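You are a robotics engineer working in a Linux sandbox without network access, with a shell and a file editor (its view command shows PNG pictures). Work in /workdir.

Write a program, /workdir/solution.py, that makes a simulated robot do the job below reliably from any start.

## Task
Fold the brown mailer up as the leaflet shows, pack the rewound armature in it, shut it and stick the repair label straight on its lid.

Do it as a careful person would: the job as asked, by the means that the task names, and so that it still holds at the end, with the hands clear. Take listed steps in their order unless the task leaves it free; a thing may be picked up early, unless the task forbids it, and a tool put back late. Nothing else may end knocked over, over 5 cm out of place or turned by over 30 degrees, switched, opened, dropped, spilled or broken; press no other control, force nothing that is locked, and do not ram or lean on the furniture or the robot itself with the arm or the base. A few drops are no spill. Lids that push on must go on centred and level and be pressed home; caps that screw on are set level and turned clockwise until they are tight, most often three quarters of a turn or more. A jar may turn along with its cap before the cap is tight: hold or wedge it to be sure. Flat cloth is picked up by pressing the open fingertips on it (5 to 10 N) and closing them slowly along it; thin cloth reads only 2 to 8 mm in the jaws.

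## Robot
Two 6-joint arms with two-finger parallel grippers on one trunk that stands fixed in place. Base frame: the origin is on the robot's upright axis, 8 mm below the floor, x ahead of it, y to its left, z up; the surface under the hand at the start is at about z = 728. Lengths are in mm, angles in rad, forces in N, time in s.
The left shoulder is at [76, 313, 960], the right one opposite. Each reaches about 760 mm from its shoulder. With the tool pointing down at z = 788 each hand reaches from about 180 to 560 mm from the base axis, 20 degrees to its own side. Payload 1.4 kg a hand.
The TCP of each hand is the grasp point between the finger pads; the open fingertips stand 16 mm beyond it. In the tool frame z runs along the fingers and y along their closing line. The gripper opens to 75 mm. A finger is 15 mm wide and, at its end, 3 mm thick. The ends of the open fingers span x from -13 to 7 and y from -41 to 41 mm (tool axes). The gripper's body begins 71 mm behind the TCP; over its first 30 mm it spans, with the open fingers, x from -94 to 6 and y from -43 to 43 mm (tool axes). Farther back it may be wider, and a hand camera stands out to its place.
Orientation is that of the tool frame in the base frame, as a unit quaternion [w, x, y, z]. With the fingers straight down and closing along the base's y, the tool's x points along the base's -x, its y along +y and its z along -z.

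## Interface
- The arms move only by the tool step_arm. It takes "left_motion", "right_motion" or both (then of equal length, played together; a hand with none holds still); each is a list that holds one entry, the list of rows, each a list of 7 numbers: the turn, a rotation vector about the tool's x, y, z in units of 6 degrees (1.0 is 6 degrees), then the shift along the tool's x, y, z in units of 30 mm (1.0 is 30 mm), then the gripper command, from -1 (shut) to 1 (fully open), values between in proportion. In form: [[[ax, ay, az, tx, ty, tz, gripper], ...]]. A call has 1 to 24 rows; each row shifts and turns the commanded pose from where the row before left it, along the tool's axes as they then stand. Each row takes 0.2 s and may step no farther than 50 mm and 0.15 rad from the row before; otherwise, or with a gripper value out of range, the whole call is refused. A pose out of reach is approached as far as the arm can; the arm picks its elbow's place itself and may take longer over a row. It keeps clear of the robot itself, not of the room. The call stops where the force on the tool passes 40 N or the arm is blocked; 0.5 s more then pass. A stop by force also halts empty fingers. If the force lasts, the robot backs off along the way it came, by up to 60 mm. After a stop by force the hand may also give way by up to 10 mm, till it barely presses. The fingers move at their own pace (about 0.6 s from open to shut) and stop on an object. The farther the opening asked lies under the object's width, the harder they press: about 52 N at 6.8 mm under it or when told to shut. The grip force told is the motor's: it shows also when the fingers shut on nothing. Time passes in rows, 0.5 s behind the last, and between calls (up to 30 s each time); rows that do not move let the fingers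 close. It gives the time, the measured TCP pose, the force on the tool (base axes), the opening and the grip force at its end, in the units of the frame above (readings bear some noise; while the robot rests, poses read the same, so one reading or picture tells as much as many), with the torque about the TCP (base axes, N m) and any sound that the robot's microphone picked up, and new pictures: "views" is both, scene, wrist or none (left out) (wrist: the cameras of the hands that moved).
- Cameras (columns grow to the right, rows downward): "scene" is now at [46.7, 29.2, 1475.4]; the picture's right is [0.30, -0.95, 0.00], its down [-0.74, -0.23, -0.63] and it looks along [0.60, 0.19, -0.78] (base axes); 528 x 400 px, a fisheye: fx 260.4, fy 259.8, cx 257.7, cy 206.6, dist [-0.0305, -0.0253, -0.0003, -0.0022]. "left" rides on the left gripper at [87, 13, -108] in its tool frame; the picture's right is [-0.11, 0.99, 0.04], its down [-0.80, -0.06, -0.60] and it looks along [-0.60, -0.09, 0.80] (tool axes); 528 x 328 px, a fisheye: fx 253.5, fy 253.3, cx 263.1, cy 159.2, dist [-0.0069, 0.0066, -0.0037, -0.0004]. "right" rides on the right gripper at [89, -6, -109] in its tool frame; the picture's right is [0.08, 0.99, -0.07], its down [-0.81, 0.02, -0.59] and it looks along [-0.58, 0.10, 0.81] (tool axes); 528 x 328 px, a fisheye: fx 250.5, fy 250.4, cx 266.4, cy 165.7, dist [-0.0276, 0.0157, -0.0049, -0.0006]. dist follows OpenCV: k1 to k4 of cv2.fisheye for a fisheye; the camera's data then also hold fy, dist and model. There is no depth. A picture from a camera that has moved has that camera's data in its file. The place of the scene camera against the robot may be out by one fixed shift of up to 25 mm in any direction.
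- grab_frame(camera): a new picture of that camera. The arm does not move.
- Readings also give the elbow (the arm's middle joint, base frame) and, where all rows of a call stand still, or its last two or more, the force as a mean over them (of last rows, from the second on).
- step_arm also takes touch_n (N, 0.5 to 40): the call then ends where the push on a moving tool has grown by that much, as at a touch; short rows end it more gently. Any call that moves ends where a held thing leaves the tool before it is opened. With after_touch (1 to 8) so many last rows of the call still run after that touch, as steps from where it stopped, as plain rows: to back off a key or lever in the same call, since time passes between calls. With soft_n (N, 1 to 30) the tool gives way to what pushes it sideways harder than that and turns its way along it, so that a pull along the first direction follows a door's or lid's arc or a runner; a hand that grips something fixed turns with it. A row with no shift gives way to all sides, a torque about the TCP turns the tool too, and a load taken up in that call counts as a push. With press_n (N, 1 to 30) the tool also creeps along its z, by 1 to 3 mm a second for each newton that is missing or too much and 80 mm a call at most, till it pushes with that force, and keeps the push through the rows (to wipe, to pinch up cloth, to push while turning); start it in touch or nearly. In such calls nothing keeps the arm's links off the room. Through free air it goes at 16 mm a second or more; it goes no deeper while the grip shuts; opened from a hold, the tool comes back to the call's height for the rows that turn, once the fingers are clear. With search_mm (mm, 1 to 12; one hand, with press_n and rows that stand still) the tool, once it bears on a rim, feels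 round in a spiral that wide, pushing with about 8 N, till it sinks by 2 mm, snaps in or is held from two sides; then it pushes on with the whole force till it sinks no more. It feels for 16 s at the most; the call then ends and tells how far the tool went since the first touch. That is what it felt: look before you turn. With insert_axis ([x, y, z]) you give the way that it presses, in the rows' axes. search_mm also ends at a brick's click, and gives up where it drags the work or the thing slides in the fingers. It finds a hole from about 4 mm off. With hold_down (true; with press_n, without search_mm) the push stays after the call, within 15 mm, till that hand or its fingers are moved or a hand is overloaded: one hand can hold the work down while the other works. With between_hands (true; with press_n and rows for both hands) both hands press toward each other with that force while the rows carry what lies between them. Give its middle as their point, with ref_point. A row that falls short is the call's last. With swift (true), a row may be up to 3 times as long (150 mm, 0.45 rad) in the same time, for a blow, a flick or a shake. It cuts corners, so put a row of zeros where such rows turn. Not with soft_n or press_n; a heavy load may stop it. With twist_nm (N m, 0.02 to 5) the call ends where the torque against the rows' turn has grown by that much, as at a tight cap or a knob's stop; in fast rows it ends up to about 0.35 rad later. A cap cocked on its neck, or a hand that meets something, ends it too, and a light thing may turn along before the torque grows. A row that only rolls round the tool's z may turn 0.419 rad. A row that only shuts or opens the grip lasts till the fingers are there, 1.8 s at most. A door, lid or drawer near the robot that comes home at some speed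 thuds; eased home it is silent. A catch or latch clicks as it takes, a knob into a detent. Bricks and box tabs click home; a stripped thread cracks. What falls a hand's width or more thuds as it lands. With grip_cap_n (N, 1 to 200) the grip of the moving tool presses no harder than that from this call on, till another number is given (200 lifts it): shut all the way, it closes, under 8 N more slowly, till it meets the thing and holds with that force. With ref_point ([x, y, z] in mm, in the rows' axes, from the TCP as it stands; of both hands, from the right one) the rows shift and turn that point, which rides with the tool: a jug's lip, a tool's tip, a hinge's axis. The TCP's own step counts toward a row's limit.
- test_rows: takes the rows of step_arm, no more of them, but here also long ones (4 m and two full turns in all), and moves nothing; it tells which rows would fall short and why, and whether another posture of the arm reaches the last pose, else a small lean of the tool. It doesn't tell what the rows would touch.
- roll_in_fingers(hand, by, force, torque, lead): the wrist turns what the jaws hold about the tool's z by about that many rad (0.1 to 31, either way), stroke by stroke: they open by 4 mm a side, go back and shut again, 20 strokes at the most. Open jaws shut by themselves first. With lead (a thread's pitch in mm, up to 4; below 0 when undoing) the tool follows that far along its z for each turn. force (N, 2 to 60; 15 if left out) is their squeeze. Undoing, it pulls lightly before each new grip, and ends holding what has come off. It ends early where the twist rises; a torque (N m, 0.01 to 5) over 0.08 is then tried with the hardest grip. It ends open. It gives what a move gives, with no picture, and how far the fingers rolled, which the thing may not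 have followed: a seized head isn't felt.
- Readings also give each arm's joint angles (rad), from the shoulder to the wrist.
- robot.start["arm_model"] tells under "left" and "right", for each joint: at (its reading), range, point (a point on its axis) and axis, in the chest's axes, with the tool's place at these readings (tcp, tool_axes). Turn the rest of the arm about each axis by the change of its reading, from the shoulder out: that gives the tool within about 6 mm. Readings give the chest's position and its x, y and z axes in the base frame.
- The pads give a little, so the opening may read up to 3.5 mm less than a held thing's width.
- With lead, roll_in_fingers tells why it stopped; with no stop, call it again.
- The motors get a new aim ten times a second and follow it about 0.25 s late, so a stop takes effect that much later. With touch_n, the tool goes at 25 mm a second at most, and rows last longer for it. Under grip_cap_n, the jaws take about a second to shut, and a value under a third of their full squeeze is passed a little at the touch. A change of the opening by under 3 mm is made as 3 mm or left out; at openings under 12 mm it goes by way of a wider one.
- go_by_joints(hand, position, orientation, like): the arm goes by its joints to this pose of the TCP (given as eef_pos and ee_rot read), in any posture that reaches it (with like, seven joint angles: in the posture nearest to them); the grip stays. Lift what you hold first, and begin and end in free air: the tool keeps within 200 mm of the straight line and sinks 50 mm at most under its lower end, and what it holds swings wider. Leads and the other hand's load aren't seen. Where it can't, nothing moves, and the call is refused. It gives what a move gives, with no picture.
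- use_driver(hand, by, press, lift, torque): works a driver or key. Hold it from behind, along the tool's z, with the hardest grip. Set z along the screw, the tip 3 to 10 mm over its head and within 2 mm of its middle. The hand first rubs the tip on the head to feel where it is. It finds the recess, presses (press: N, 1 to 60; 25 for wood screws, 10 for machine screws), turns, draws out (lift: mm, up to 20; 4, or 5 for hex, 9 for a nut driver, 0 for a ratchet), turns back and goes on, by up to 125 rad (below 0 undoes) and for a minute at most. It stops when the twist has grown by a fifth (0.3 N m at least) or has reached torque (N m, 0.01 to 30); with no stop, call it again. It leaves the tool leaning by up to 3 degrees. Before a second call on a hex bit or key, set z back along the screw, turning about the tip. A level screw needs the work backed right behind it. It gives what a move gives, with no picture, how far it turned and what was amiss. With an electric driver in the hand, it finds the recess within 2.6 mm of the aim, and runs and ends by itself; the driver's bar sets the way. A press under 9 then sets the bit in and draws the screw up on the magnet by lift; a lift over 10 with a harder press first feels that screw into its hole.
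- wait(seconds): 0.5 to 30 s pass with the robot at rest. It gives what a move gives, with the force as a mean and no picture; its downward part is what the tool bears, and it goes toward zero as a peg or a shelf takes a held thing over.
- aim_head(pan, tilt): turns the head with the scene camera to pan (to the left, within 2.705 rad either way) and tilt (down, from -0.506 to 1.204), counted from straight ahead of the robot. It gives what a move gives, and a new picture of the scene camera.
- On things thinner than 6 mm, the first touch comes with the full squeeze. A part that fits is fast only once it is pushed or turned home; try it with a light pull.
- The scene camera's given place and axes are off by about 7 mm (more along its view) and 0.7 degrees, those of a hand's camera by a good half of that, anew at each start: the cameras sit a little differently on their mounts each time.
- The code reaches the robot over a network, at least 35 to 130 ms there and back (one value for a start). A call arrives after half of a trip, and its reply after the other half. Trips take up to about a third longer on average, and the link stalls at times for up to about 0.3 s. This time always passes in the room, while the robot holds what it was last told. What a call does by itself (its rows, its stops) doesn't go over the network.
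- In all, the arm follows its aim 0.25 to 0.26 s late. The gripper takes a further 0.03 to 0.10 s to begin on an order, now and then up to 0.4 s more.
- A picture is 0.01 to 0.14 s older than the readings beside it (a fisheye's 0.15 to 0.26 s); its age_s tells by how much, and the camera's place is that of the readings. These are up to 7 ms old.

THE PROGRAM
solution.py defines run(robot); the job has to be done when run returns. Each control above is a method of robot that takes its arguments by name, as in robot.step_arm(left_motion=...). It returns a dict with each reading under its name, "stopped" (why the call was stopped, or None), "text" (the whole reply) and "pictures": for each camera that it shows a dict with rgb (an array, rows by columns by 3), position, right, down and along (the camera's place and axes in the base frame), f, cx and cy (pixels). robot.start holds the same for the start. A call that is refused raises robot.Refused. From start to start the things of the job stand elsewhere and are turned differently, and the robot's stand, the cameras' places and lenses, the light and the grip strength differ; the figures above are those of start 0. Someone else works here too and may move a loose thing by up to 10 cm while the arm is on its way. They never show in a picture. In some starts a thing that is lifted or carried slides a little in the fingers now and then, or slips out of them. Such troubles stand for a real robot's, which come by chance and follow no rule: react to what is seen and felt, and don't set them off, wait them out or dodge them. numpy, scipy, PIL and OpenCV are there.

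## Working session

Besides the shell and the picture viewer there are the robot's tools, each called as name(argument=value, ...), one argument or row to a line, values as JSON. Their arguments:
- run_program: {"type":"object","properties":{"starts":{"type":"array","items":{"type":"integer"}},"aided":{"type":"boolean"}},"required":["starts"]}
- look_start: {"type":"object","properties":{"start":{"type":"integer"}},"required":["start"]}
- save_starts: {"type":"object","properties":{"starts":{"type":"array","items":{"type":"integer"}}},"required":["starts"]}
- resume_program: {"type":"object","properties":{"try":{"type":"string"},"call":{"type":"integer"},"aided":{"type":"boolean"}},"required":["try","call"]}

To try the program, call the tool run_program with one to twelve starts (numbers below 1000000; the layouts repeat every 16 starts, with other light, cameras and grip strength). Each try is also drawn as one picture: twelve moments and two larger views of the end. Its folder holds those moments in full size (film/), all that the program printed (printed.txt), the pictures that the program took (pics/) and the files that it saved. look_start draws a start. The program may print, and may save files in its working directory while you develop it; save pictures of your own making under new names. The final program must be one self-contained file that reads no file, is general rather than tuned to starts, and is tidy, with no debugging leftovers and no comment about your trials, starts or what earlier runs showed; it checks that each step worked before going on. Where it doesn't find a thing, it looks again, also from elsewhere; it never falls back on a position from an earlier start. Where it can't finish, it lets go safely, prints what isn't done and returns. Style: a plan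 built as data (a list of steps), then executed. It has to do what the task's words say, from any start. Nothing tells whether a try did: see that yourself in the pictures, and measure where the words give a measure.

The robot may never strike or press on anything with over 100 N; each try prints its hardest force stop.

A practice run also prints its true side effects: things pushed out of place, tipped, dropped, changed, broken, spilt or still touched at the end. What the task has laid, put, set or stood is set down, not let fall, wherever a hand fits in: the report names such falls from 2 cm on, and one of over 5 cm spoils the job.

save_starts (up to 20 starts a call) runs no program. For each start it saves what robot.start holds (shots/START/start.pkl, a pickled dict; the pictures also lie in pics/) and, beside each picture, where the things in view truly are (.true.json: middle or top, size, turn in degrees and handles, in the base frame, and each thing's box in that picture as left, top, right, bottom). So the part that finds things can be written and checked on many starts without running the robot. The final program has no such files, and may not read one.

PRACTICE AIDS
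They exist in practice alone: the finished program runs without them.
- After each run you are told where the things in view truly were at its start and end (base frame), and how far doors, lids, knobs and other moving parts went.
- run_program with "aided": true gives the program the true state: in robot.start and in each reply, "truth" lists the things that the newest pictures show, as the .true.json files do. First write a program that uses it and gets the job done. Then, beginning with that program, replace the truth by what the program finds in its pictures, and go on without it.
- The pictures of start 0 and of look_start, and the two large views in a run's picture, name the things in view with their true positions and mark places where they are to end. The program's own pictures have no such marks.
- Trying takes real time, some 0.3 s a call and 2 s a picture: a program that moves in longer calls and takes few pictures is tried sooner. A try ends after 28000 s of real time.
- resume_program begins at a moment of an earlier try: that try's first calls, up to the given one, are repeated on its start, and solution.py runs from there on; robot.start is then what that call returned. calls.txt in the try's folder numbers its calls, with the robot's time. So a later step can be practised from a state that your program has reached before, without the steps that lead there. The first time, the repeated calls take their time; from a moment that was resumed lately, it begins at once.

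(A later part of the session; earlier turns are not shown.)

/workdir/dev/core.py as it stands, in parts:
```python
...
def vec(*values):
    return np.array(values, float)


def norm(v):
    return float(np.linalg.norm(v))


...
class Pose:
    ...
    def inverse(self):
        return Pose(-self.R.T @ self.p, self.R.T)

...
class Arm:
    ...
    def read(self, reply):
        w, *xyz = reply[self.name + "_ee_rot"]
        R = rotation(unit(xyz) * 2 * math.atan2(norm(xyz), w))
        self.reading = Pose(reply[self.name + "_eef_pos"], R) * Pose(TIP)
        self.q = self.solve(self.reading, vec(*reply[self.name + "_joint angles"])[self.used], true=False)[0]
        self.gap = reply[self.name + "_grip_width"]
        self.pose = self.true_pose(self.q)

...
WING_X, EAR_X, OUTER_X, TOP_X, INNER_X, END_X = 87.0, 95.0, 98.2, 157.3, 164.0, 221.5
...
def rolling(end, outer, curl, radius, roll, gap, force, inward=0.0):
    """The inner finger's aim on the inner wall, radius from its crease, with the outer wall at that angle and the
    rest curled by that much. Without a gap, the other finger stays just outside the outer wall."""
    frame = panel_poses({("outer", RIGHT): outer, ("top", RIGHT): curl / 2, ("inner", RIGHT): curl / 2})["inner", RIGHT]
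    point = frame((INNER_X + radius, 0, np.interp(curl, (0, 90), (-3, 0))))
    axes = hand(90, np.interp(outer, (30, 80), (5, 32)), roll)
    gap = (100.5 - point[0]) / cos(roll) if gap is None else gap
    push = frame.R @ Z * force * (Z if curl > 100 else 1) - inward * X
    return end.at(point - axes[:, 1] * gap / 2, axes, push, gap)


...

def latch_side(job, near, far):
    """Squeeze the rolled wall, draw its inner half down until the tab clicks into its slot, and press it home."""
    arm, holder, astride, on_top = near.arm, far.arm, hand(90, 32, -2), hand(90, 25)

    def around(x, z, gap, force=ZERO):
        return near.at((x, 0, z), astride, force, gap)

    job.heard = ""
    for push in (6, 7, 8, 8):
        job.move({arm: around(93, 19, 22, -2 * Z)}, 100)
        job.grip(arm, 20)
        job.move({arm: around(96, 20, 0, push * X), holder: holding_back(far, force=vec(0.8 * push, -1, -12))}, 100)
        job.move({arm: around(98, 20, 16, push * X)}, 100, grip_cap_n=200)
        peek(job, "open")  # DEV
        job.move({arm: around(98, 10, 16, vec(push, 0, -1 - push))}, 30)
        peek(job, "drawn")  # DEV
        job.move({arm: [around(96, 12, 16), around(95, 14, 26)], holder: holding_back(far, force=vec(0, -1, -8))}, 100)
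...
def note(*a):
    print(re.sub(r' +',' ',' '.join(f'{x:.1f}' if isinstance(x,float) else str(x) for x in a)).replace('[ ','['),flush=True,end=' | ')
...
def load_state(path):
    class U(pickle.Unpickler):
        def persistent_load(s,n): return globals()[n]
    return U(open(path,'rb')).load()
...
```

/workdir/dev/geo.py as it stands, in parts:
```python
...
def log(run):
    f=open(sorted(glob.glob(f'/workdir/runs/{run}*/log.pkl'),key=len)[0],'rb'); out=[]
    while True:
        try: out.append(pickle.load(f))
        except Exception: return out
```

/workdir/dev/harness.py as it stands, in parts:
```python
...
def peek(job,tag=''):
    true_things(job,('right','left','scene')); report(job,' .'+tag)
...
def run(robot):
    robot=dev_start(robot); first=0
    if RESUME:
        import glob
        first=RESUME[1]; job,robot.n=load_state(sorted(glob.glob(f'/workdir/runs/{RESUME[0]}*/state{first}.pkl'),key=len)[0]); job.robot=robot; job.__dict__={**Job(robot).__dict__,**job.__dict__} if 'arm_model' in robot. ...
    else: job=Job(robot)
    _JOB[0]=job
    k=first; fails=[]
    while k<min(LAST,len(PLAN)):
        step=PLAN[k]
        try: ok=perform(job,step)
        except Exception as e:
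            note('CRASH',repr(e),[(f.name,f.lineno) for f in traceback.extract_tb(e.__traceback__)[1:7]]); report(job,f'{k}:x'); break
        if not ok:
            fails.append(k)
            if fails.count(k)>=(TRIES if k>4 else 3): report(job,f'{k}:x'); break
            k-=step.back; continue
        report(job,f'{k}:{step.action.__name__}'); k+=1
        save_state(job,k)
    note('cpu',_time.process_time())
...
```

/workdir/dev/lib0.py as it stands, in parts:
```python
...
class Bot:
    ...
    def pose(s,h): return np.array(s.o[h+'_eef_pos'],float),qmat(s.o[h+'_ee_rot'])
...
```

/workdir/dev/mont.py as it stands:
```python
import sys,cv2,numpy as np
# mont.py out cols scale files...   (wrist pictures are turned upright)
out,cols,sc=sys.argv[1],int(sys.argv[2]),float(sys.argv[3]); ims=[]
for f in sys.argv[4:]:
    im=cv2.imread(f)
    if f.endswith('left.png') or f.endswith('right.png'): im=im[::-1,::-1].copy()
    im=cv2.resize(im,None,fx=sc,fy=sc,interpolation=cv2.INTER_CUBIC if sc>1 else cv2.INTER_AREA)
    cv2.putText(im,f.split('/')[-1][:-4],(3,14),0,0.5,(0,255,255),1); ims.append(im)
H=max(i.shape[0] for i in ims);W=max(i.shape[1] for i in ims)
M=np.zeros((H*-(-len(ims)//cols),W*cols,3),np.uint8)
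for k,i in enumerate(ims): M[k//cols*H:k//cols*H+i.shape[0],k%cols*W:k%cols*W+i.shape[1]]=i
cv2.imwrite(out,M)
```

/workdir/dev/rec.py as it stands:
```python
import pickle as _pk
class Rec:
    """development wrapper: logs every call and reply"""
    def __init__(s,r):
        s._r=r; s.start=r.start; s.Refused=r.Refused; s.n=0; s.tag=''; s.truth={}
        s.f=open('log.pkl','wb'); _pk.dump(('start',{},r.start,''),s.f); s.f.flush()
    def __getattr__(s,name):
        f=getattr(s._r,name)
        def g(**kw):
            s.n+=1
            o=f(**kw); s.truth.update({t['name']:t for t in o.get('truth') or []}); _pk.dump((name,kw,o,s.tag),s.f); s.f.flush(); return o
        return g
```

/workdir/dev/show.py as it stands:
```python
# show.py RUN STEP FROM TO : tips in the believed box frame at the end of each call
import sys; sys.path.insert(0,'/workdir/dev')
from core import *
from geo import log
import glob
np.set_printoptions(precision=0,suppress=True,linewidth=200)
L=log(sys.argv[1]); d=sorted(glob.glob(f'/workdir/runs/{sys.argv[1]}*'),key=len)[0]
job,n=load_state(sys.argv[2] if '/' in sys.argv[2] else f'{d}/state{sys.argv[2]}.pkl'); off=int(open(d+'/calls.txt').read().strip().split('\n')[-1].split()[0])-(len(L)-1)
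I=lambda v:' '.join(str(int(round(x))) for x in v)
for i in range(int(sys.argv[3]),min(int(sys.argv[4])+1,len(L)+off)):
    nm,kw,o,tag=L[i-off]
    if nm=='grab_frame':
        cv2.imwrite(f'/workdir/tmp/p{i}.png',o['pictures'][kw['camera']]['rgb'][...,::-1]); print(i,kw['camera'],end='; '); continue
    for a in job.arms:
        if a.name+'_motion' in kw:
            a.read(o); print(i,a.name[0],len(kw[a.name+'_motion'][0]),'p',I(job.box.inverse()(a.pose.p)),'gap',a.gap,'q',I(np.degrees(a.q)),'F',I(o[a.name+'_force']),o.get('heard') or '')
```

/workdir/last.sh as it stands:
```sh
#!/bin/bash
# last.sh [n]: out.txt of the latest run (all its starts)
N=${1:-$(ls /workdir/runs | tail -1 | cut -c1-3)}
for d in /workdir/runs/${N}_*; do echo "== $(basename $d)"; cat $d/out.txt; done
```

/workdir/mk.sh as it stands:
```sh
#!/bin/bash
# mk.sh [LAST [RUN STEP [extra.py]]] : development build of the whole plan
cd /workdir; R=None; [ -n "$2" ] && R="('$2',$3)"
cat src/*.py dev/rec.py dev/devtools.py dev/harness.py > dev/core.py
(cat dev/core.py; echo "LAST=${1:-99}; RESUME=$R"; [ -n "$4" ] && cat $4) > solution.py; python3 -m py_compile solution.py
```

```bash
cd /workdir && for r in runs/10[678]*; do echo -n "${r:5} "; grep -o "\.scooped[^|]*|[^|]*|[^|]*|" $r/out.txt | head -1 | sed 's/R[bf]e=[0-9]* //g; s/  */ /g' | cut -c1-170; done; python3 dev/show.py 108_start33 10 215 262 | cut -c1-90
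```

```text
106_start10 .scooped err -2,-1,1 B=88 lid=4 Ri=12 Ro=23 Rt=12 | .rolled Ri=59 Ro=90 Rt=97 | .open err 0,-2,1 Ri=102 Rt=78 |
106_start15 .scooped err -2,-1,1 B=90 Ri=8 Ro=28 Rt=9 | .rolled err -2,2,2 Ri=56 Ro=89 Rt=98 | .open err -3,1,2 Ri=102 Rt=78 |
106_start2 .scooped B=91 Ri=9 Ro=28 Rt=10 | .rolled err 0,3,3 Ri=54 Ro=90 Rt=98 | .open Ri=103 Rt=77 |
106_start8 .scooped err -3,-2,0 B=89 Ri=11 Ro=23 Rt=12 | .rolled err -3,-1,0 lid=3 Ri=58 Ro=90 Rt=98 | .open err -2,-1,1 Ri=103 Rt=72 |
107_start11 .scooped err -4,-2,1 B=89 Ri=10 Ro=25 Rt=12 | .rolled err -3,-2,1 Ri=59 Ro=89 Rt=98 | .open err -2,-2,1 lid=3 Ri=104 Rt=76 |
107_start15 .scooped err -2,-0,0 B=90 Ri=9 Ro=29 Rt=10 | .rolled err -4,11,6 Lw=-3 Ri=59 Ro=89 Rt=97 | .open err -6,10,6 tilt 2 Ri=64 |
107_start8 .scooped err -3,1,-1 B=89 Ri=10 Ro=24 Rt=11 | .rolled err -3,1,-1 Ri=58 Ro=90 Rt=97 | .open err -3,1,0 Ri=106 Rt=70 |
107_start9 .scooped err -3,-1,1 B=89 Ri=10 Ro=25 Rt=10 | .rolled err -3,-1,1 Ri=57 Ro=90 Rt=98 | .open err -2,-1,1 Ri=103 Rt=78 |
108_start12 .scooped err -4,-4,1 B=89 Ri=12 Ro=22 Rt=13 | .rolled err -4,-4,1 Ri=58 Ro=90 Rt=96 | .open err -3,-5,1 Ri=104 Rt=76 |
108_start13 .scooped err -4,-2,0 B=87 lid=4 Ri=10 Ro=23 Rt=12 | .rolled err -3,-2,0 Ri=59 Ro=90 Rt=98 | .open err -2,-2,0 Ri=109 Rt=71 |
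108_start14 .scooped err -4,1,1 B=88 Ri=10 Ro=24 Rt=11 | .rolled err -4,1,1 Ri=60 Ro=90 Rt=96 | .open err -3,1,1 Ri=105 Rt=75 |
108_start32 .scooped err -5,-1,1 B=91 Ri=9 Ro=25 Rt=10 | .rolled err -3,7,6 tilt 3 lid=4 Ri=64 Ro=89 Rt=97 | .open err -3,8,6 tilt 4 Lo=3 |
108_start33 .scooped B=91 Ri=9 Ro=28 Rt=10 | .rolled err 0,9,6 tilt 3 Ri=64 Ro=89 Rt=97 | .open err -1,9,6 tilt 3 Lo=3 lid=3 |
108_start35 215 scene; 216 r 10 p 158 -10 89 gap 0.0 q 4 24 133 -12 46 19 F -1 1 -2 
217 r 19 p 62 -73 32 gap 0.0 q 40 26 154 -49 71 -64 F 0 2 2 
218 r 10 p 63 -51 43 gap 0.0 q 28 32 116 17 50 -64 F -6 -1 1 
219 r 11 p 195 7 150 gap 75.0 q 9 25 96 55 54 -90 F -6 0 -2 
220 l 17 p -196 9 149 gap 0.0 q 4 12 114 45 56 -78 F -6 -3 -2 
221 l 2 p -196 8 149 gap 75.0 q 4 12 114 45 56 -79 F 0 0 -1 
221 r 2 p 194 7 151 gap 75.0 q 9 25 96 55 54 -90 F -2 0 0 
222 scene; 223 left; 224 right; 225 l 1 p -193 8 149 gap 75.0 q 4 12 114 45 56 -77 F 1 0 0
225 r 1 p 196 12 149 gap 75.0 q 8 27 94 56 54 -91 F -6 0 0 
226 scene; 227 left; 228 right; 229 l 5 p -146 88 135 gap 55.2 q 2 46 75 66 37 -78 F 10 4 
230 l 1 p -147 88 134 gap 55.2 q 1 46 75 66 37 -78 F -8 -2 -1 
231 l 1 p -145 88 135 gap 55.2 q 2 46 75 66 37 -77 F -2 0 -1 
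232 l 1 p -145 92 138 gap 55.2 q 2 46 73 67 37 -78 F -3 -1 0 
233 l 1 p -145 92 136 gap 55.2 q 2 46 73 67 37 -78 F 1 0 1 
234 l 5 p -66 72 77 gap 55.2 q 12 47 87 38 36 -60 F -5 2 2 
235 l 1 p -66 70 78 gap 2.2 q 12 47 86 39 36 -59 F 6 2 2 
236 l 6 p -67 41 80 gap 2.2 q 16 29 117 6 44 -57 F 3 0 11 
237 l 13 p -72 53 84 gap 2.2 q 12 35 107 18 37 -59 F -8 -1 1 
237 r 13 p 241 -3 89 gap 0.0 q -2 36 97 45 59 -10 F 1 0 1 
238 right; 239 left; 240 scene; 241 r 4 p 241 -4 15 gap 0.0 q -2 46 100 32 59 -10 F -4 0 3
242 r 5 p 220 -4 1 gap 0.0 q 2 47 102 27 59 -6 F 3 -3 0 
243 l 8 p -70 39 79 gap 2.2 q 16 29 118 6 44 -57 F 2 1 14 
243 r 8 p 192 0 61 gap 0.0 q 4 40 99 35 55 -3 F -6 -1 -1 
244 right; 245 left; 246 scene; 247 l 24 p -71 40 79 gap 2.4 q 16 29 117 6 44 -56 F 1 1 14
247 r 24 p 86 7 42 gap 46.1 q 29 28 128 -15 87 29 F -2 -5 6 
248 l 6 p -74 45 79 gap 2.9 q 15 29 117 6 45 -55 F 2 2 14 
248 r 6 p 93 27 38 gap 27.7 q 34 31 121 -8 102 29 F -2 -9 8 
249 right; 250 left; 251 scene; 253 r 2 p 90 32 41 gap 21.6 q 35 32 117 -4 106 31 F -2 -10
254 r 1 p 89 32 42 gap 19.5 q 35 32 118 -4 105 31 F 2 -4 7 
255 r 1 p 89 32 41 gap 19.5 q 35 32 118 -4 105 31 F -2 -8 10 
256 l 3 p -77 46 78 gap 2.9 q 15 29 117 6 45 -54 F 2 -2 12 
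256 r 3 p 92 28 41 gap 18.9 q 35 32 118 -4 106 31 F 0 -2 7 
257 r 1 p 92 28 41 gap 18.8 q 35 32 118 -4 105 30 F -3 -2 7 
258 right; 259 left; 260 scene; 261 r 4 p 91 28 37 gap 18.6 q 35 32 119 -5 104 30 F -7 -7 
262 right; 
```

```bash
cd /workdir && python3 dev/mont.py tmp/a.png 2 1 tmp/p249.png tmp/p250.png tmp/p251.png tmp/p258.png; cat > tmp/v.py <<'E'
import sys,glob; sys.path.insert(0,'/workdir/dev')
from core import *
from geo import log
I=lambda v:' '.join(str(int(round(x))) for x in v)
for r in sorted(glob.glob('runs/10[6-8]*')):
    if not glob.glob(r+'/state11.pkl'): continue
    L=log(r[5:]); job,n=load_state(r+'/state10.pkl'); i=[k for k in range(n,len(L)) if L[k][0]=='wait'][0]; out=[]
    for k in (i-5,i-4):
        job.right.read(L[k][2]); out+=['|',I(job.box.inverse()(job.right.pose.p)),'g',int(job.right.gap)]
    print(r[5:],I(job.box.p),*out,'q',I(np.degrees(job.right.q)),[l for l in L[k][2]['text'].split('\n') if 'lean' in l or 'touch' in l or 'meet' in l])
E
python3 tmp/v.py
```

```text
106_start10 363 126 734 | 79 -2 38 g 44 | 86 1 22 g 27 q 55 38 107 4 112 45 []
106_start15 392 217 714 | 85 6 44 g 47 | 83 4 23 g 28 q 57 57 74 19 114 45 []
106_start2 372 182 725 | 84 7 41 g 45 | 85 8 25 g 28 q 53 50 87 19 109 47 []
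106_start8 391 37 729 | 78 0 39 g 47 | 84 2 21 g 27 q 39 35 117 2 104 32 []
107_start11 386 144 719 | 76 1 40 g 47 | 84 3 22 g 28 q 51 46 95 13 109 43 []
107_start15 393 218 714 | 85 6 43 g 46 | 89 28 44 g 27 q 55 56 72 19 115 50 []
107_start8 400 34 729 | 75 0 38 g 46 | 81 2 22 g 28 q 38 36 116 2 104 31 []
107_start9 392 116 717 | 75 0 39 g 46 | 82 3 20 g 28 q 48 45 101 7 109 39 []
108_start12 394 93 724 | 76 -2 41 g 47 | 84 0 24 g 28 q 46 40 106 3 106 35 []
108_start13 397 71 717 | 75 0 39 g 46 | 83 2 22 g 28 q 43 39 112 3 106 39 []
108_start14 394 4 722 | 75 0 37 g 47 | 81 3 20 g 28 q 37 32 125 -7 104 25 []
108_start32 395 131 724 | 88 4 43 g 48 | 93 24 41 g 27 q 48 41 99 8 113 47 []
108_start33 394 15 729 | 86 7 42 g 46 | 93 27 38 g 27 q 34 31 121 -8 102 29 []
```

View /workdir/tmp/a.png

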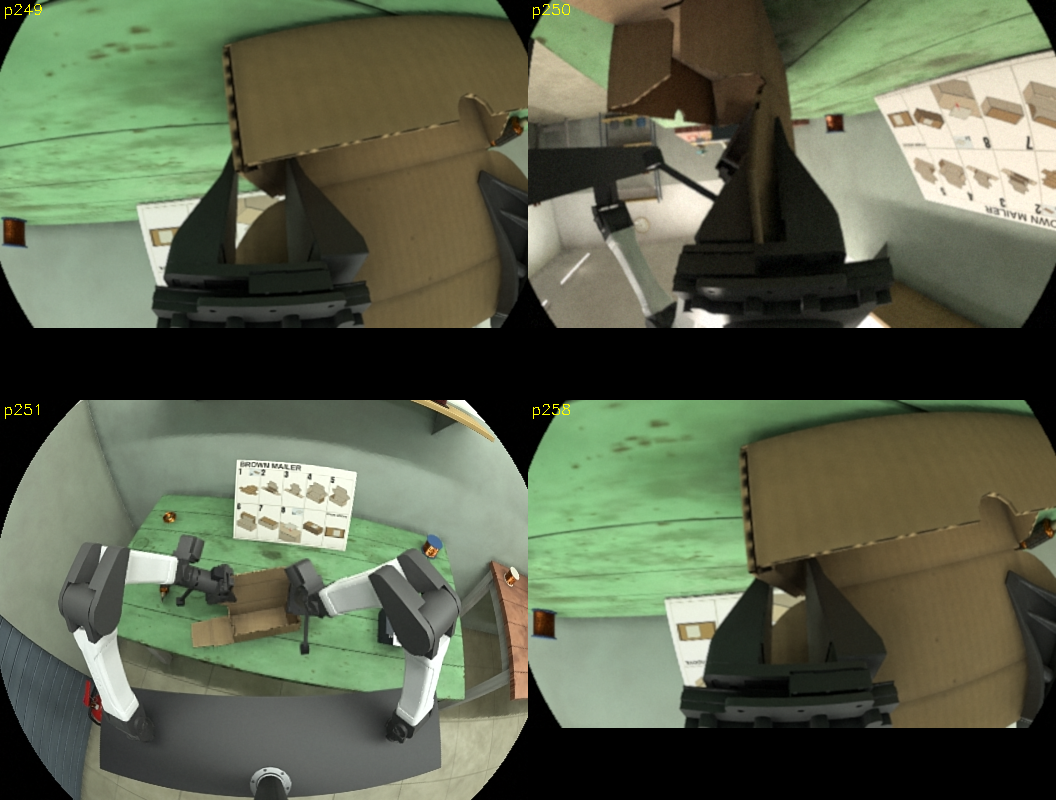

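```bash
cd /workdir && python3 - <<'E'
import sys; sys.path.insert(0,'dev'); from ed import *
sub('dev/harness.py',"{'lid_bent':0,","{'bench_seen':defaultdict(list),'bench_tints':None,'lid_bent':0,")
E
grep -n "def push_against" -A14 src/*.py | cut -d- -f3-; grep -n "^class End" -A22 src/*.py | cut -d- -f3-; sed -n 1,58p src/b_arm.py; cat > tmp/x.py <<'E'
TRIES=1
_pa=push_against
def push_against(job,arm,aims,*a):
    for k,aim in enumerate(aims):
        _pa(job,arm,[aim],*a); t=job.box.inverse()*arm.pose; w=job.box.inverse()*aim.pose
        peek(job,f'{k} {np.round(w.p)} {np.round(t.p-w.p)}'); T=job.robot.truth; note(*[T['brown mailer '+n]['now'] for n in('back wall','lid','right lid wing')]); print()
    raise SystemError
E
./mk.sh 11 108_start33 10 tmp/x.py
```

```text
src/i_walls.py:30:def push_against(job, arm, aims, holder, hold, share, speed):
    """Move arm through aims while the holder takes up a share of their sideways force."""
    job.move({arm: aims, holder: [hold._replace(force=hold.force - share * aim.force * (1, 1, 0)) for aim in aims]}, speed)


def swung(name, angle):
    return hinge((*PANELS[name].point, CARD / 2), PANELS[name].axis, angle)


def tipped(angle):
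    """The floor, tipped up about the back crease."""
    return swung("back", -angle)


def lift_front_edge(job, force, height):
src/i_walls.py:8:class End:
    """One end of the mailer, with the arm on that side. Work is written for the right end and mirrored for the left."""

    def __init__(self, job, side):
        self.job, self.side = job, side
        self.arm = job.right if side == RIGHT else job.left

    def at(self, point, axes, force=ZERO, gap=None, torque=ZERO):
        """An aim that is given in the mailer's frame."""
        box, mirror = self.job.box, vec(self.side, 1, 1)
        pose = Pose(mirror * point, mirror[:, None] * axes * (1, self.side, 1))
        return Aim(box * pose, box.R @ (mirror * force), gap, box.R @ (self.side * mirror * torque))

    def tips(self, offset=ZERO):
        return self.job.box.inverse()(self.arm.pose(offset)) * (self.side, 1, 1)


def press_down(job, arm, at, x, y, axes, force):
    job.move({arm: [at((x, y, 90), axes, gap=0), at((x, y, 20), axes)]})
    job.move({arm: [at((x, y, 4), axes), at((x, y, 4), axes, -force * Z)]}, 30)


def push_against(job, arm, aims, holder, hold, share, speed):
# ---------------------------------------------------------------- the arms

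TIP = vec(0, 0, 16)                                  # the fingertips, from the TCP
WRIST = vec(-44, 0, -200)                            # this and what follows, from the fingertips
FINGER = np.array([(x, y, z) for z, xs, ys in ((3, (-14, 8), (-2, 6)), (-87, (-94, 8), (-2, 34))) for x in xs for y in ys])
HAND_CORNERS = np.array([(x, y, z) for x, half, z in ((6, 43, -87), (-94, 43, -87), (6, 43, -117), (-94, 43, -117),
                                                      (105, 25, -110), (105, 25, -145)) for y in (-half, half)])
HAND_HULL = np.vstack([ZERO, HAND_CORNERS[:4] / 3, HAND_CORNERS[:4] * 2 / 3, HAND_CORNERS])
SPRINGS = vec(80, 80, 80, 10, 10, 10) * 1000         # N mm per rad
STICTION = np.radians([0.15, 0.33, 0.25, 0.23, 0.32, 0.2])
ELBOW_BENT = vec(-9, -9, 0.6, -9, -9, -9)            # a straighter arm is too inexact
LINK_MASSES = vec(1.47, 0.98, 0.47, 0.4, 0.6)
# How far each term of an arm's error is expected to be from nothing.
ERROR_TERMS = {
    "zero": vec(0.01, 0.015, 0.015, 0.06, 0.05, 0.05),
    "sag": vec(0.001, 0.002, 0.002, 0.006, 0.006, 0.006),
    "play": vec(0.001, 0.001, 0.001, 0.003, 0.003, 0.004),
    "shift": vec(15, 15, 15),
    "stand": vec(0.008, 0.008, 0.004, 3, 3, 3),
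    "camera": vec(0.006, 0.006, 0.006, 3, 3, 3),
}

# The robot refuses to bring these balls (x, y, z from the fingertips, radius) onto the edge of its own chest plate.
HAND_BALLS = np.array([(2, 0, -13, 55), (100, 0, -141, 54), (-31, 0, -94, 97), (-50, 0, -250, 90)])
PLATE_X, PLATE_Z = 125.0, (801.0, 848.0)

# Where the fingertips are to be, the force that they are to exert there, their opening, and a torque (N mm).
Aim = namedtuple("Aim", "pose force gap torque", defaults=(ZERO, None, ZERO))


def between(a, b, share):
    return Aim(a.pose.toward(b.pose, share), *(u + share * (v - u) for u, v in zip(a[1:], b[1:])))


def rows_between(a, b, speed):
    twist, force = a.pose.twist_to(b.pose), b.force - a.force
    way = max(norm(twist[3:] + 1.5 * force), 240 * norm(twist[:3]), abs(b.gap - a.gap))
    return max(1, math.ceil(way / (0.2 * speed)), math.ceil(norm(force) / 3))


def subdivided(goals, speed):
    """The aims, row by row, that take the arms through the goals."""
    last, steps = {arm: arm.aim for arm in goals[0]}, []
    for goal in goals:
        goal = {arm: aim._replace(gap=last[arm].gap) if aim.gap is None else aim for arm, aim in goal.items()}
        count = max(rows_between(last[arm], aim, speed) for arm, aim in goal.items())
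        steps += [{arm: between(last[arm], aim, (k + 1) / count) for arm, aim in goal.items()} for k in range(count)]
        last = goal
    return steps


def clear_of_plate(pose):
    x, _, z = pose(HAND_BALLS[:, :3]).T
    return (np.hypot(np.maximum(x - PLATE_X, 0), z - np.clip(z, *PLATE_Z)) > HAND_BALLS[:, 3]).all()


class Arm:
    """Kinematics of one arm, with the errors between its readings and where it truly is."""
```

resume_program(
  try="108_start33",
  call=224,
  aided=true,
)

```text
start 33: the program ran to its end; ended at 433 s after 70 calls; force stops 0; side effects: post box lid is still touched; post box left dust is still touched; post box right inner is still touched; post box flap is still touched; picture: runs/109_start33/film.png
truly, at the start (base frame, mm): brown mailer middle [443.0, 69.0, 726.0], turned -62.0 degrees; rewound armature middle [551.0, 354.0, 742.0], turned 0.0 degrees; brown mailer inside top [447.0, 71.0, 727.0], turned -62.0 degrees; repair label middle [325.0, -393.0, 800.0], turned -102.0 degrees; label feeder middle [374.0, -403.0, 762.0], turned -102.0 degrees; brown mailer left inner wall middle [352.0, 239.0, 726.0], turned to -0.0 degrees (shut 90.0, open 0.0); brown mailer left wall top middle [367.0, 211.0, 726.0], turned to -0.0 degrees (shut 90.0, open 0.0); brown mailer left back ear middle [454.0, 206.0, 726.0], turned to 0.0 degrees (shut 90.0, open 0.0); brown mailer left outer wall middle [382.0, 182.0, 726.0], turned to -0.0 degrees (shut 90.0, open 0.0); brown mailer left lid wing middle [524.0, 236.0, 726.0], turned to 0.0 degrees (shut 90.0, open 0.0)
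truly, at the end (base frame, mm): brown mailer middle [408.0, 17.0, 728.0], turned -78.0 degrees; rewound armature middle [551.0, 354.0, 742.0], turned 0.0 degrees; brown mailer inside top [412.0, 18.0, 729.0], turned -78.0 degrees; repair label middle [325.0, -393.0, 800.0], turned -102.0 degrees; brown mailer right wall top middle [431.0, -76.0, 787.0], turned to 97.2 degrees (shut 90.0, open 0.0); brown mailer right outer wall middle [430.0, -80.0, 758.0], turned to 89.0 degrees (shut 90.0, open 0.0); brown mailer right inner wall middle [427.0, -64.0, 759.0], turned to 63.8 degrees (shut 90.0, open 0.0); brown mailer left lid wing middle [436.0, 133.0, 829.0], turned to -0.1 degrees (shut 90.0, open 0.0); brown mailer right front ear middle [401.0, -82.0, 759.0], turned to 89.3 degrees (shut 90.0, open 0.0); brown mailer left back ear middle [417.0, 116.0, 755.0], turned to 89.1 degrees (shut 90.0, open 0.0); brown mailer right lid wing middle [480.0, -79.0, 829.0], turned to 0.5 degrees (shut 90.0, open 0.0); brown mailer lid middle [458.0, 27.0, 829.0], turned to 4.3 degrees (shut 90.0, open 0.0); brown mailer left front ear middle [363.0, 100.0, 759.0], turned to 102.2 degrees (shut 90.0, open 0.0); brown mailer back wall middle [456.0, 27.0, 755.0], turned to 88.8 degrees (shut 90.0, open 0.0); brown mailer left outer wall middle [382.0, 142.0, 729.0], turned to 1.7 degrees (shut 90.0, open 0.0); brown mailer front wall middle [362.0, 7.0, 760.0], turned to 85.4 degrees (shut 90.0, open 0.0)
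truly, parts that move: brown mailer left inner wall turns from 90 (shut) to 0 (open) degrees: -0 at the start, -1.5 to -0 on the way, 0 at the end; brown mailer left wall top turns from 90 (shut) to 0 (open) degrees: -0 at the start, -1.5 to 0.2 on the way, 0.2 at the end; brown mailer left back ear turns from 90 (shut) to 0 (open) degrees: 0 at the start, -20.1 to 150.6 on the way, 89.1 at the end; brown mailer left outer wall turns from 90 (shut) to 0 (open) degrees: -0 at the start, -0.4 to 2.4 on the way, 1.7 at the end; brown mailer left lid wing turns from 90 (shut) to 0 (open) degrees: 0 at the start, -0.1 to 1.6 on the way, -0.1 at the end; brown mailer left front ear turns from 90 (shut) to 0 (open) degrees: -0 at the start, -15.4 to 172 on the way, 102.2 at the end; brown mailer front wall turns from 90 (shut) to 0 (open) degrees: 0 at the start, 0 to 143.7 on the way, 85.4 at the end; brown mailer back wall turns from 90 (shut) to 0 (open) degrees: -0 at the start, -0.1 to 145.1 on the way, 88.8 at the end
```

```bash
cd /workdir && ./last.sh
```

```text
== 109_start33
 look Lbe=89(81) Lfe=102(94) Rbe=90 Rfe=101(97) |  .tilt err 0,-3,-0 tilt 2 B=82 F=85 |  .scooped err -2,-2,-0 B=89 Ri=11 Ro=25 Rt=12 |  .0 [188. 0. 70.] [1. 1. -2.] err -2,-2,-0 Ro=29 | 89.6 1.2 0.5 | 
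 .1 [166. 0. 86.] [1. 2. 0.] err -2,-2,-0 Ro=42 | 89.6 1.0 0.5 | 
 .2 [147. 0. 86.] [-1. 3. 0.] err -2,-2,-0 Ri=7 Ro=62 Rt=8 | 89.6 1.0 0.5 | 
 .3 [136. -0. 73.] [-1. 3. 2.] err -2,-2,-0 Ro=77 | 89.6 1.0 0.5 | 
 .4 [121. -0. 65.] [-3. -0. 1.] err -2,-2,-0 Ro=90 | 89.6 1.0 0.5 | 
 .5 [114. 0. 64.] [-6. -5. -1.] err -2,-3,-0 Ri=11 Rt=24 | 89.7 0.9 0.5 | 
 .6 [102. 0. 65.] [-1. -5. -5.] err -2,-3,-0 Rt=40 | 89.7 0.9 0.5 | 
 .7 [87. 0. 64.] [5. -3. -6.] err -2,-3,-0 Ri=8 Rt=66 | 89.7 0.9 0.5 | 
 .8 [82. 0. 54.] [2. -0. -3.] err -2,-3,-0 Rt=84 | 89.7 0.9 0.5 | 
 .9 [78. 0. 42.] [6. 3. 1.] err -2,-2,1 Rfe=93 Ri=15 Rt=96 | 89.6 0.8 0.5 | 
 .10 [80. 0. 27.] [9. 16. 12.] err 0,3,4 Rfe=89 Ri=31 | 89.0 0.9 0.5 | 
 .11 [86. -0. 17.] [6. 29. 21.] err -1,7,6 tilt 3 lid=4 Ri=64 | 88.8 4.3 0.5 | 
CRASH SystemError() [('perform', 2121), ('roll_side', 1536), ('push_against', 2301)] | #294 10:x (408, 17, -78) err -1,7,6 tilt 3 | 
cpu 4.3 | 
```

```bash
cd /workdir && cat > tmp/e.py <<'E'
import sys; sys.path.insert(0,'dev'); from ed import *
sub('j_sides','''    point = frame((INNER_X + radius, 0, np.interp(curl, (0, 90), (-3, 0))))
''','''    off_lid = np.interp(curl, (10, 40, 112, 135, 158), (0, 11, 12, 10, 4))       # the hand has to pass the lid's wing
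    point = frame((INNER_X + radius, -off_lid, np.interp(curl, (0, 90), (-3, 0))))
''')
sub('j_sides','''    job.heard = ""
    latch_side''','''    latch_side''')
E
python3 tmp/e.py; ./mk.sh 11 108_start33 10 tmp/x.py
```

```text
(no output)
```

resume_program(
  try="108_start33",
  call=224,
  aided=true,
)

```text
start 33: the program ran to its end; ended at 433 s after 70 calls; force stops 0; side effects: post box lid is still touched; post box right side is still touched; post box right inner is still touched; picture: runs/110_start33/film.png
truly, at the start (base frame, mm): brown mailer middle [443.0, 69.0, 726.0], turned -62.0 degrees; rewound armature middle [551.0, 354.0, 742.0], turned 0.0 degrees; brown mailer inside top [447.0, 71.0, 727.0], turned -62.0 degrees; repair label middle [325.0, -393.0, 800.0], turned -102.0 degrees; label feeder middle [374.0, -403.0, 762.0], turned -102.0 degrees; brown mailer left inner wall middle [352.0, 239.0, 726.0], turned to -0.0 degrees (shut 90.0, open 0.0); brown mailer left wall top middle [367.0, 211.0, 726.0], turned to -0.0 degrees (shut 90.0, open 0.0); brown mailer left back ear middle [454.0, 206.0, 726.0], turned to 0.0 degrees (shut 90.0, open 0.0); brown mailer left outer wall middle [382.0, 182.0, 726.0], turned to -0.0 degrees (shut 90.0, open 0.0); brown mailer left lid wing middle [524.0, 236.0, 726.0], turned to 0.0 degrees (shut 90.0, open 0.0)
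truly, at the end (base frame, mm): brown mailer middle [398.0, 18.0, 726.0], turned -84.0 degrees; rewound armature middle [551.0, 354.0, 742.0], turned 0.0 degrees; brown mailer inside top [402.0, 18.0, 727.0], turned -84.0 degrees; brown mailer right inner wall middle [407.0, -63.0, 758.0], turned to 60.7 degrees (shut 90.0, open 0.0); brown mailer right outer wall middle [408.0, -80.0, 755.0], turned to 89.3 degrees (shut 90.0, open 0.0); brown mailer right front ear middle [379.0, -79.0, 755.0], turned to 91.1 degrees (shut 90.0, open 0.0); brown mailer right wall top middle [408.0, -77.0, 784.0], turned to 96.5 degrees (shut 90.0, open 0.0); brown mailer left lid wing middle [432.0, 130.0, 829.0], turned to 1.5 degrees (shut 90.0, open 0.0); brown mailer right back ear middle [434.0, -74.0, 753.0], turned to 89.7 degrees (shut 90.0, open 0.0); brown mailer left back ear middle [415.0, 115.0, 753.0], turned to 89.1 degrees (shut 90.0, open 0.0); brown mailer lid middle [444.0, 22.0, 830.0], turned to 0.2 degrees (shut 90.0, open 0.0); brown mailer right lid wing middle [455.0, -85.0, 829.0], turned to -0.7 degrees (shut 90.0, open 0.0); brown mailer front wall middle [350.0, 13.0, 755.0], turned to 85.4 degrees (shut 90.0, open 0.0); brown mailer left front ear middle [360.0, 105.0, 755.0], turned to 102.2 degrees (shut 90.0, open 0.0); brown mailer back wall middle [445.0, 22.0, 755.0], turned to 90.4 degrees (shut 90.0, open 0.0); brown mailer left outer wall middle [386.0, 145.0, 726.0], turned to 0.9 degrees (shut 90.0, open 0.0)
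truly, parts that move: brown mailer left inner wall turns from 90 (shut) to 0 (open) degrees: -0 at the start, -0.4 to -0 on the way, -0 at the end; brown mailer left wall top turns from 90 (shut) to 0 (open) degrees: -0 at the start, -0.3 to 0.2 on the way, 0.2 at the end; brown mailer left back ear turns from 90 (shut) to 0 (open) degrees: 0 at the start, 0 to 89.1 on the way, 89.1 at the end; brown mailer left outer wall turns from 90 (shut) to 0 (open) degrees: -0 at the start, -0 to 2.5 on the way, 0.9 at the end; brown mailer left lid wing turns from 90 (shut) to 0 (open) degrees: 0 at the start, 0 to 1.9 on the way, 1.5 at the end; brown mailer right lid wing turns from 90 (shut) to 0 (open) degrees: 0.5 at the start, -0.7 to 0.5 on the way, -0.7 at the end; brown mailer right inner wall turns from 90 (shut) to 0 (open) degrees: 0 at the start, 0 to 60.7 on the way, 60.7 at the end; brown mailer right wall top turns from 90 (shut) to 0 (open) degrees: 0.2 at the start, 0.2 to 96.5 on the way, 96.5 at the end
```

```bash
cd /workdir && ./last.sh | tail -9; cat src/h_place.py
```

```text
 .5 [114. -7. 64.] [-4. -0. -1.] err -2,-3,-0 Ri=11 Rt=21 | 90.4 0.2 0.5 | 
 .6 [102. -11. 65.] [3. 3. -2.] err -2,-3,-0 Rt=30 | 90.4 0.2 0.5 | 
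 .7 [87. -11. 64.] [8. 2. -6.] err -2,-3,-0 Rbe=93 Rt=60 | 90.4 0.2 0.5 | 
 .8 [82. -12. 54.] [2. 1. -3.] err -2,-3,-0 Ri=8 Rt=85 | 90.4 0.2 0.5 | 
 .9 [78. -12. 42.] [-0. 1. 0.] err -2,-3,-0 Rbe=91 Ri=14 Rt=95 | 90.4 0.2 0.5 | 
 .10 [80. -10. 27.] [-2. 2. 1.] err -2,-3,-0 Rfe=96 Ri=38 | 90.4 0.2 0.5 | 
 .11 [86. -4. 17.] [-3. -0. 1.] err -2,-3,-0 Rfe=91 Ri=61 | 90.4 0.2 -0.7 | 
CRASH SystemError() [('perform', 2121), ('roll_side', 1537), ('push_against', 2301)] | #294 10:x (398, 18, -84) err -2,-3,-0 | 
cpu 3.9 | # ---------------------------------------------------------------- making room

MIDDLE = vec(0, 22, 0)                               # of the flat blank, which lies within 232 of it
RING = [(245 * cos(angle), 22 + 245 * sin(angle)) for angle in range(0, 360, 5)]


def dots(x0, x1, y0, y1):
    return [(x, y) for x in np.linspace(x0, x1, 15) for y in np.linspace(y0, y1, 15)]


# The long walls are folded with the lid to the robot's left, all else with the lid away from it. For each:
# the handiest pose, the room needed among things that stand, and the room needed among things that lie.
Station = namedtuple("Station", "x y yaw room low_room")
SIDEWAYS = Station(352, -45, -14, RING + dots(-90, 130, -290, -100), RING + dots(-40, 90, 240, 295))
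FACING = Station(395, 10, -84, dots(-325, 325, -95, 95) + dots(-290, 290, 95, 130) + dots(-200, 200, 130, 170),
                 dots(-285, 285, -90, 110))


def best_place(job, station):
    """The pose nearest to the station's own that has room."""
    def cost(pose):
        short = min(15, job.bench.least(job.bench.clearance, laid(pose, station.room)))
        loose = min(60, job.bench.least(job.bench.support, pose.p))
        return norm((pose.p[:2] - station[:2]) * (5, 1)) - 40 * short - 10 * loose

    return min((flat_pose(station.x + dx, station.y + dy, job.level, station.yaw)
                for dx in range(-30, 41, 10) for dy in range(-150, 211, 10)), key=cost)


def wake(job):
    for arm in job.arms:
        job.jump(arm, Pose(arm.pose.p + 5 * Z, arm.pose.R))
    job.survey()


def learn_roughly(job):
    job.calibrate(FEW_SHOTS)


def learn_exactly(job):
    job.calibrate(MANY_SHOTS)
    job.facing.p[2] = job.level


def clear_way(job):
    """Choose where to fold, and set the armature aside if it lies there."""
    job.survey()
    job.sideways, job.facing = best_place(job, SIDEWAYS), best_place(job, FACING)
    note("places", job.sideways.p, job.facing.p)  # DEV
    sweep = np.vstack([job.box(BLANK_POINTS), laid(job.sideways, SIDEWAYS.low_room)])
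    used = job.bench.cover([cv2.convexHull(np.float32(points[:, :2]))[:, 0]
                            for points in (sweep, laid(job.facing, FACING.low_room))])
    room = depth_within(~used)
    axis = [(x, 0) for x in range(-80, 81, 20)]
    if job.bench.least(room, laid(job.armature, axis)) > CORE:
        return
    room = np.minimum.reduce([room, job.bench.clearance, job.bench.support])

    def cost(pose):
        free = min(45, job.bench.least(room, laid(pose, axis)))
        return norm(pose.p - job.armature.p) + abs(pose.p[0] - 370) + 0.5 * abs(wrap(pose.yaw - 90, 180)) - 50 * free

    aside = min((flat_pose(x, y, job.level, yaw) for x in range(290, 520, 20) for y in range(-560, 561, 20)
                 for yaw in (-45, 0, 45, 90)), key=cost)
    note("aside", aside.p, aside.yaw, job.bench.least(room, laid(aside, axis)))  # DEV
    set_armature_aside(job, aside)


def opposite_pairs(sense):
    """Opposite points beside the blank, for the left and the right hand, by which it can be turned in that sense.
    Notches are worth more than straight edges."""
    notches = [[(141, -53, 0), (-141, 53, 0)], [(0, -99, 0), (92, 192, 0)],
               [(141, -53, 0), (-92, 192, 0)], [(-141, -53, 0), (92, 192, 0)]]
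    edges = [[(141, 158, 0), (-141, 158, 0)], [(141, 58, 0), (-141, 53, 0)],
             [(45, -109, 0), (45, 252, 0)], [(-45, -109, 0), (-45, 252, 0)]]
    return [(np.array(pair[::order]) * (sense, 1, 1), 6 * (pair in notches))
            for pair in notches + edges for order in (1, -1)]


def with_lead_in(way):
    """The pairs of a way, and a wider pair before and after it."""
    first, last = (pair + 18 * np.outer((1, -1), unit(pair[0] - pair[1])) for pair in way[[0, -1]])
    return np.array([first, *way, last])


def sliding(job, arm, points):
    """The poses of a hand on a way along the bench, turned so that it keeps clear, and by how much it does."""
    choices = []
    for heading in (15, -25, 55, 90):
        poses = [Pose(point, reaching(arm, point, turn(X, -12 * arm.side) @ hand(-arm.side * heading))) for point in points]
        choices.append((poses, job.bench.room_for(poses)))
        if choices[-1][1] > 35:
            break
    return max(choices, key=lambda choice: choice[1])


def plan_slide(job, goal):
    """The ways of both hands' fingertips, as rows of pairs of points, that bring the blank nearest to goal."""
    start = job.box * Pose(MIDDLE)
    twist = start.twist_to(goal * Pose(MIDDLE))
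    pairs = opposite_pairs(math.copysign(1, twist[2]))
    if norm(twist[3:]) > 50:                                     # there is room to turn it only at the goal
        twist[:3], pairs = 0, opposite_pairs(1) + opposite_pairs(-1)

    def merit(way, worth):
        points = with_lead_in(way).reshape(-1, 3)
        room = min(sliding(job, arm, points[k::2])[1] for k, arm in enumerate(job.arms))
        margins = (3 * (job.bench.least(job.bench.support, points) - 20), 3 * (room - 20),
                   540 - np.linalg.norm((way - [arm.points[0] for arm in job.arms])[..., :2], axis=2).max(),
                   (way[:, 0, 1] - way[:, 1, 1]).min() - 215, way[..., 0].min() - 235)
        return worth + np.minimum(margins, 0).sum() + 0.01 * min(margins)

    choices = [(np.array([start.nudged(part * twist)(pair - MIDDLE) for part in np.linspace(0, share, 9)]),
                worth + 30 * share) for pair, worth in pairs for share in np.linspace(0.15, 1, 18)]
    return max(choices, key=lambda choice: merit(*choice))[0]


def slide_blank(job, goal):
    """Set the shut fingertips on the bench in two opposite notches of the blank, and carry it along between them."""
    way = plan_slide(job, goal)
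    ways = {arm: sliding(job, arm, with_lead_in(way)[:, k])[0][1:-1] for k, arm in enumerate(job.arms)}

    def beside(arm, k, off=0.0, height=0.0, down=0.0, inward=0.0, onward=0.0):
        pose = ways[arm][k]
        out = unit((pose.p - way[k].mean(axis=0)) * (1, 1, 0))
        force = onward * unit(np.gradient([each.p for each in ways[arm]], axis=0)[k]) - inward * out - down * Z
        return Aim(Pose(off * out + height * Z) * pose, force, 0)

    job.travel({arm: beside(arm, 0, 18, 25) for arm in job.arms})
    for arm, rise in job.touch_down({arm: beside(arm, 0, 18) for arm in job.arms}, 4).items():
        ways[arm] = [Pose(rise * Z) * pose for pose in ways[arm]]
    job.move({arm: [beside(arm, 0, down=4, inward=4),
                    *(beside(arm, k, down=4, inward=3, onward=2.5) for k in range(len(way)))] for arm in job.arms}, 70)
    line = unit(way[-1, 0] - way[-1, 1])
    for _ in range(3):                                           # friction holds the soft wrists back
        lags = np.array([(arm.aim.pose.p - arm.pose.p) * (1, 1, 0) for arm in job.arms])
        lags -= np.outer((lags - lags.mean(axis=0)) @ line, line)
        if max(map(norm, lags)) < 4:
            break
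        job.move({arm: arm.aim._replace(force=arm.aim.force + lag / max(5, norm(lag) / 2.5))
                  for arm, lag in zip(job.arms, lags)})
    job.move({arm: [beside(arm, -1, 8), beside(arm, -1, 14, 25)] for arm in job.arms}, 70)
    job.park(*job.arms)


def turn_sideways(job):
    for tolerance in range(10, 32, 2):
        job.find_blank()
        note(*job.box.p[:2].astype(int), int(job.box.yaw))  # DEV
        if moved_by(job.box, job.sideways) < tolerance:
            return
        slide_blank(job, job.sideways)
    raise Trouble("the blank could not be slid into place")
```

```bash
cd /workdir && cat > dev/forces.py <<'E'
# forces.py RUNS...: calls whose force reading at the end exceeds LIM, or which were stopped
import sys,glob,re; sys.path.insert(0,'/workdir/dev')
from core import *
from geo import log
I=lambda v:' '.join(str(int(round(x))) for x in v)
for r in sorted(sum((glob.glob(f'/workdir/runs/{a}*') for a in sys.argv[2:]),[])):
    name=r.split('/')[-1]; L=log(name); steps=[(int(n),int(k)) for n,k in re.findall(r'#(\d+) (\d+):',open(r+'/out.txt').read())]; job=load_state(r+'/state2.pkl')[0]
    for i,(nm,kw,o,tag) in enumerate(L):
        if nm!='step_arm': continue
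        for a in job.arms:
            F=vec(*o[a.name+'_force'])
            if norm(F)>float(sys.argv[1]) or 'limit' in (o['stopped'] or '') and a.name in o['stopped'][:40]:
                a.read(o); print(name,i,'step',next((k for n,k in steps if n>=i),'?'),a.name[0],'F',I(F),'p',I(a.pose.p),'z',I(100*a.pose.R[:,2]),'STOP' if o['stopped'] else '')
E
python3 dev/forces.py 24 107 108; grep -o "STOPPED[^|]*slide_blank[^|]*" runs/10[78]*/out.txt
```

```text
107_start8 56 step 3 l F 2 1 0 p 272 141 727 z -13 -9 -99 STOP
108_start12 53 step 3 r F 0 0 3 p 235 -181 725 z -30 16 -94 STOP
108_start13 53 step 3 r F 1 0 0 p 276 -147 720 z -8 5 -100 STOP
runs/107_start8/out.txt:STOPPED row 1 (left hand): the force on the tool passed its limit at 40 N (the rea [(1152, 'turn_sideways'), (1140, 'slide_blank')] 
runs/108_start12/out.txt:STOPPED row 1 (right hand): the force on the tool passed its limit at 40 N (the re [(1152, 'turn_sideways'), (1140, 'slide_blank')] 
runs/108_start13/out.txt:STOPPED row 1 (right hand): the force on the tool passed its limit at 40 N (the re [(1152, 'turn_sideways'), (1140, 'slide_blank')] 
```

```bash
cd /workdir && sed -n 1140p tmp/core_old.py; cat > tmp/v.py <<'E'
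import sys,glob,re; sys.path.insert(0,'/workdir/dev')
from core import *
from geo import log
I=lambda v:' '.join(str(int(round(x))) for x in v)
for name,n,h in (('107_start8',56,'left'),('108_start12',53,'right'),('108_start13',53,'right')):
    L=log(name)
    for i in range(n-4,n+1):
        nm,kw,o,t=L[i]; print(name,i,len(kw[h+'_motion'][0]),I(o[h+'_eef_pos']),'F',I(o[h+'_force']),[(I(t['centre']),t['yaw'],t['tilt']) for t in o['truth'] if t['name']=='brown mailer'])
    print(L[n][2]['stopped'][:400])
E
python3 tmp/v.py; grep -h "3:turn" runs/10[78]*/out.txt | sed 's/STOPPED[^|]*/STOP/' | cut -c1-200
```

```text
        job.move({arm: arm.aim._replace(force=arm.aim.force + lag / max(5, norm(lag) / 2.5))
107_start8 52 9 409 144 763 F -1 1 1 [('325 -1 729', -99.0, 0)]
107_start8 53 6 407 146 742 F -2 1 7 [('325 -1 729', -99.0, 0)]
107_start8 54 19 270 135 743 F 5 13 12 [('329 -4 729', -47.0, 0)]
107_start8 55 1 270 135 744 F 5 13 10 [('333 -2 729', -45.0, 0)]
107_start8 56 1 265 139 745 F 2 1 0 [('334 -2 729', -42.0, 0)]
stopped in row 1 (left hand): the force on the tool passed its limit at 40 N (the readings are from after the stop); the commanded pose is now the measured one
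108_start12 49 9 299 -214 763 F 1 1 2 [('365 1 726', 135.0, 0)]
108_start12 50 6 296 -214 739 F 1 0 7 [('365 1 726', 135.0, 0)]
108_start12 51 11 276 -174 739 F 6 -15 14 [('374 8 726', 128.0, 0)]
108_start12 52 1 275 -173 738 F 3 -11 15 [('375 7 726', 128.0, 0)]
108_start12 53 1 247 -170 740 F 0 0 3 [('363 8 726', 121.0, 0)]
stopped in row 1 (right hand): the force on the tool passed its limit at 40 N (the readings are from after the stop); the commanded pose is now the measured one
108_start13 49 6 387 -151 732 F 1 0 6 [('380 18 730', 114.0, 9)]
108_start13 50 19 296 -137 733 F 3 -14 6 [('361 11 718', 95.0, 0)]
108_start13 51 1 280 -138 733 F 6 -14 12 [('353 8 718', 92.0, 0)]
108_start13 52 1 277 -137 733 F 4 -17 12 [('352 7 718', 91.0, 0)]
108_start13 53 1 263 -146 735 F 1 0 0 [('343 6 718', 88.0, 0)]
stopped in row 1 (right hand): the force on the tool passed its limit at 40 N (the readings are from after the stop); the commanded pose is now the measured one
414 205 -61 | 332 23 -58 | 350 4 -16 | 355 17 -13 | #56 3:turn_sideways (358, 9, -14) err 3,-1,0 | 
431 138 -77 | 330 90 -75 | 346 56 -20 | 351 72 -14 | #64 3:turn_sideways (361, 70, -14) | 
335 -43 -95 | 336 -1 -98 | STOP| 356 17 -25 | 365 -2 -10 | 355 2 -13 | #79 3:turn_sideways (342, 3, -13) err -3,-0,1 | 
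403 246 -143 | 347 25 -143 | 355 71 -68 | 336 0 -67 | 370 -12 -9 | 352 -5 -13 | #84 3:turn_sideways (357, -10, -13) err -3,-1,0 | 
450 71 132 | 360 -4 134 | STOP| 379 -32 110 | 398 -58 63 | 373 -43 8 | 358 -40 -21 | 348 -16 -11 | 358 -37 -12 | UNR touch_down:911l(9, 0, 'plate') #105 3:turn_sideways (363, -32, -13) err -4,-1,-1 | 
532 92 147 | 390 30 141 | 392 17 114 | STOP| 396 -13 49 | 389 -20 34 | 389 -25 24 | 357 -23 -3 | 365 -32 -20 | 348 -36 -15 | #104 3:turn_sideways (336, -36, -16) Lbe=9 | 
466 -104 -113 | 319 -9 -115 | 320 5 -74 | 351 -44 -13 | #68 3:turn_sideways (342, -48, -14) err 2,2,-1 | 
391 90 82 | 379 96 28 | 361 111 6 | 357 105 -20 | 352 106 -13 | #75 3:turn_sideways (350, 98, -14) err -3,-2,-1 | 
430 73 -61 | 325 1 -58 | 352 -4 -13 | #47 3:turn_sideways (368, -9, -13) err 3,-0,1 | 
```

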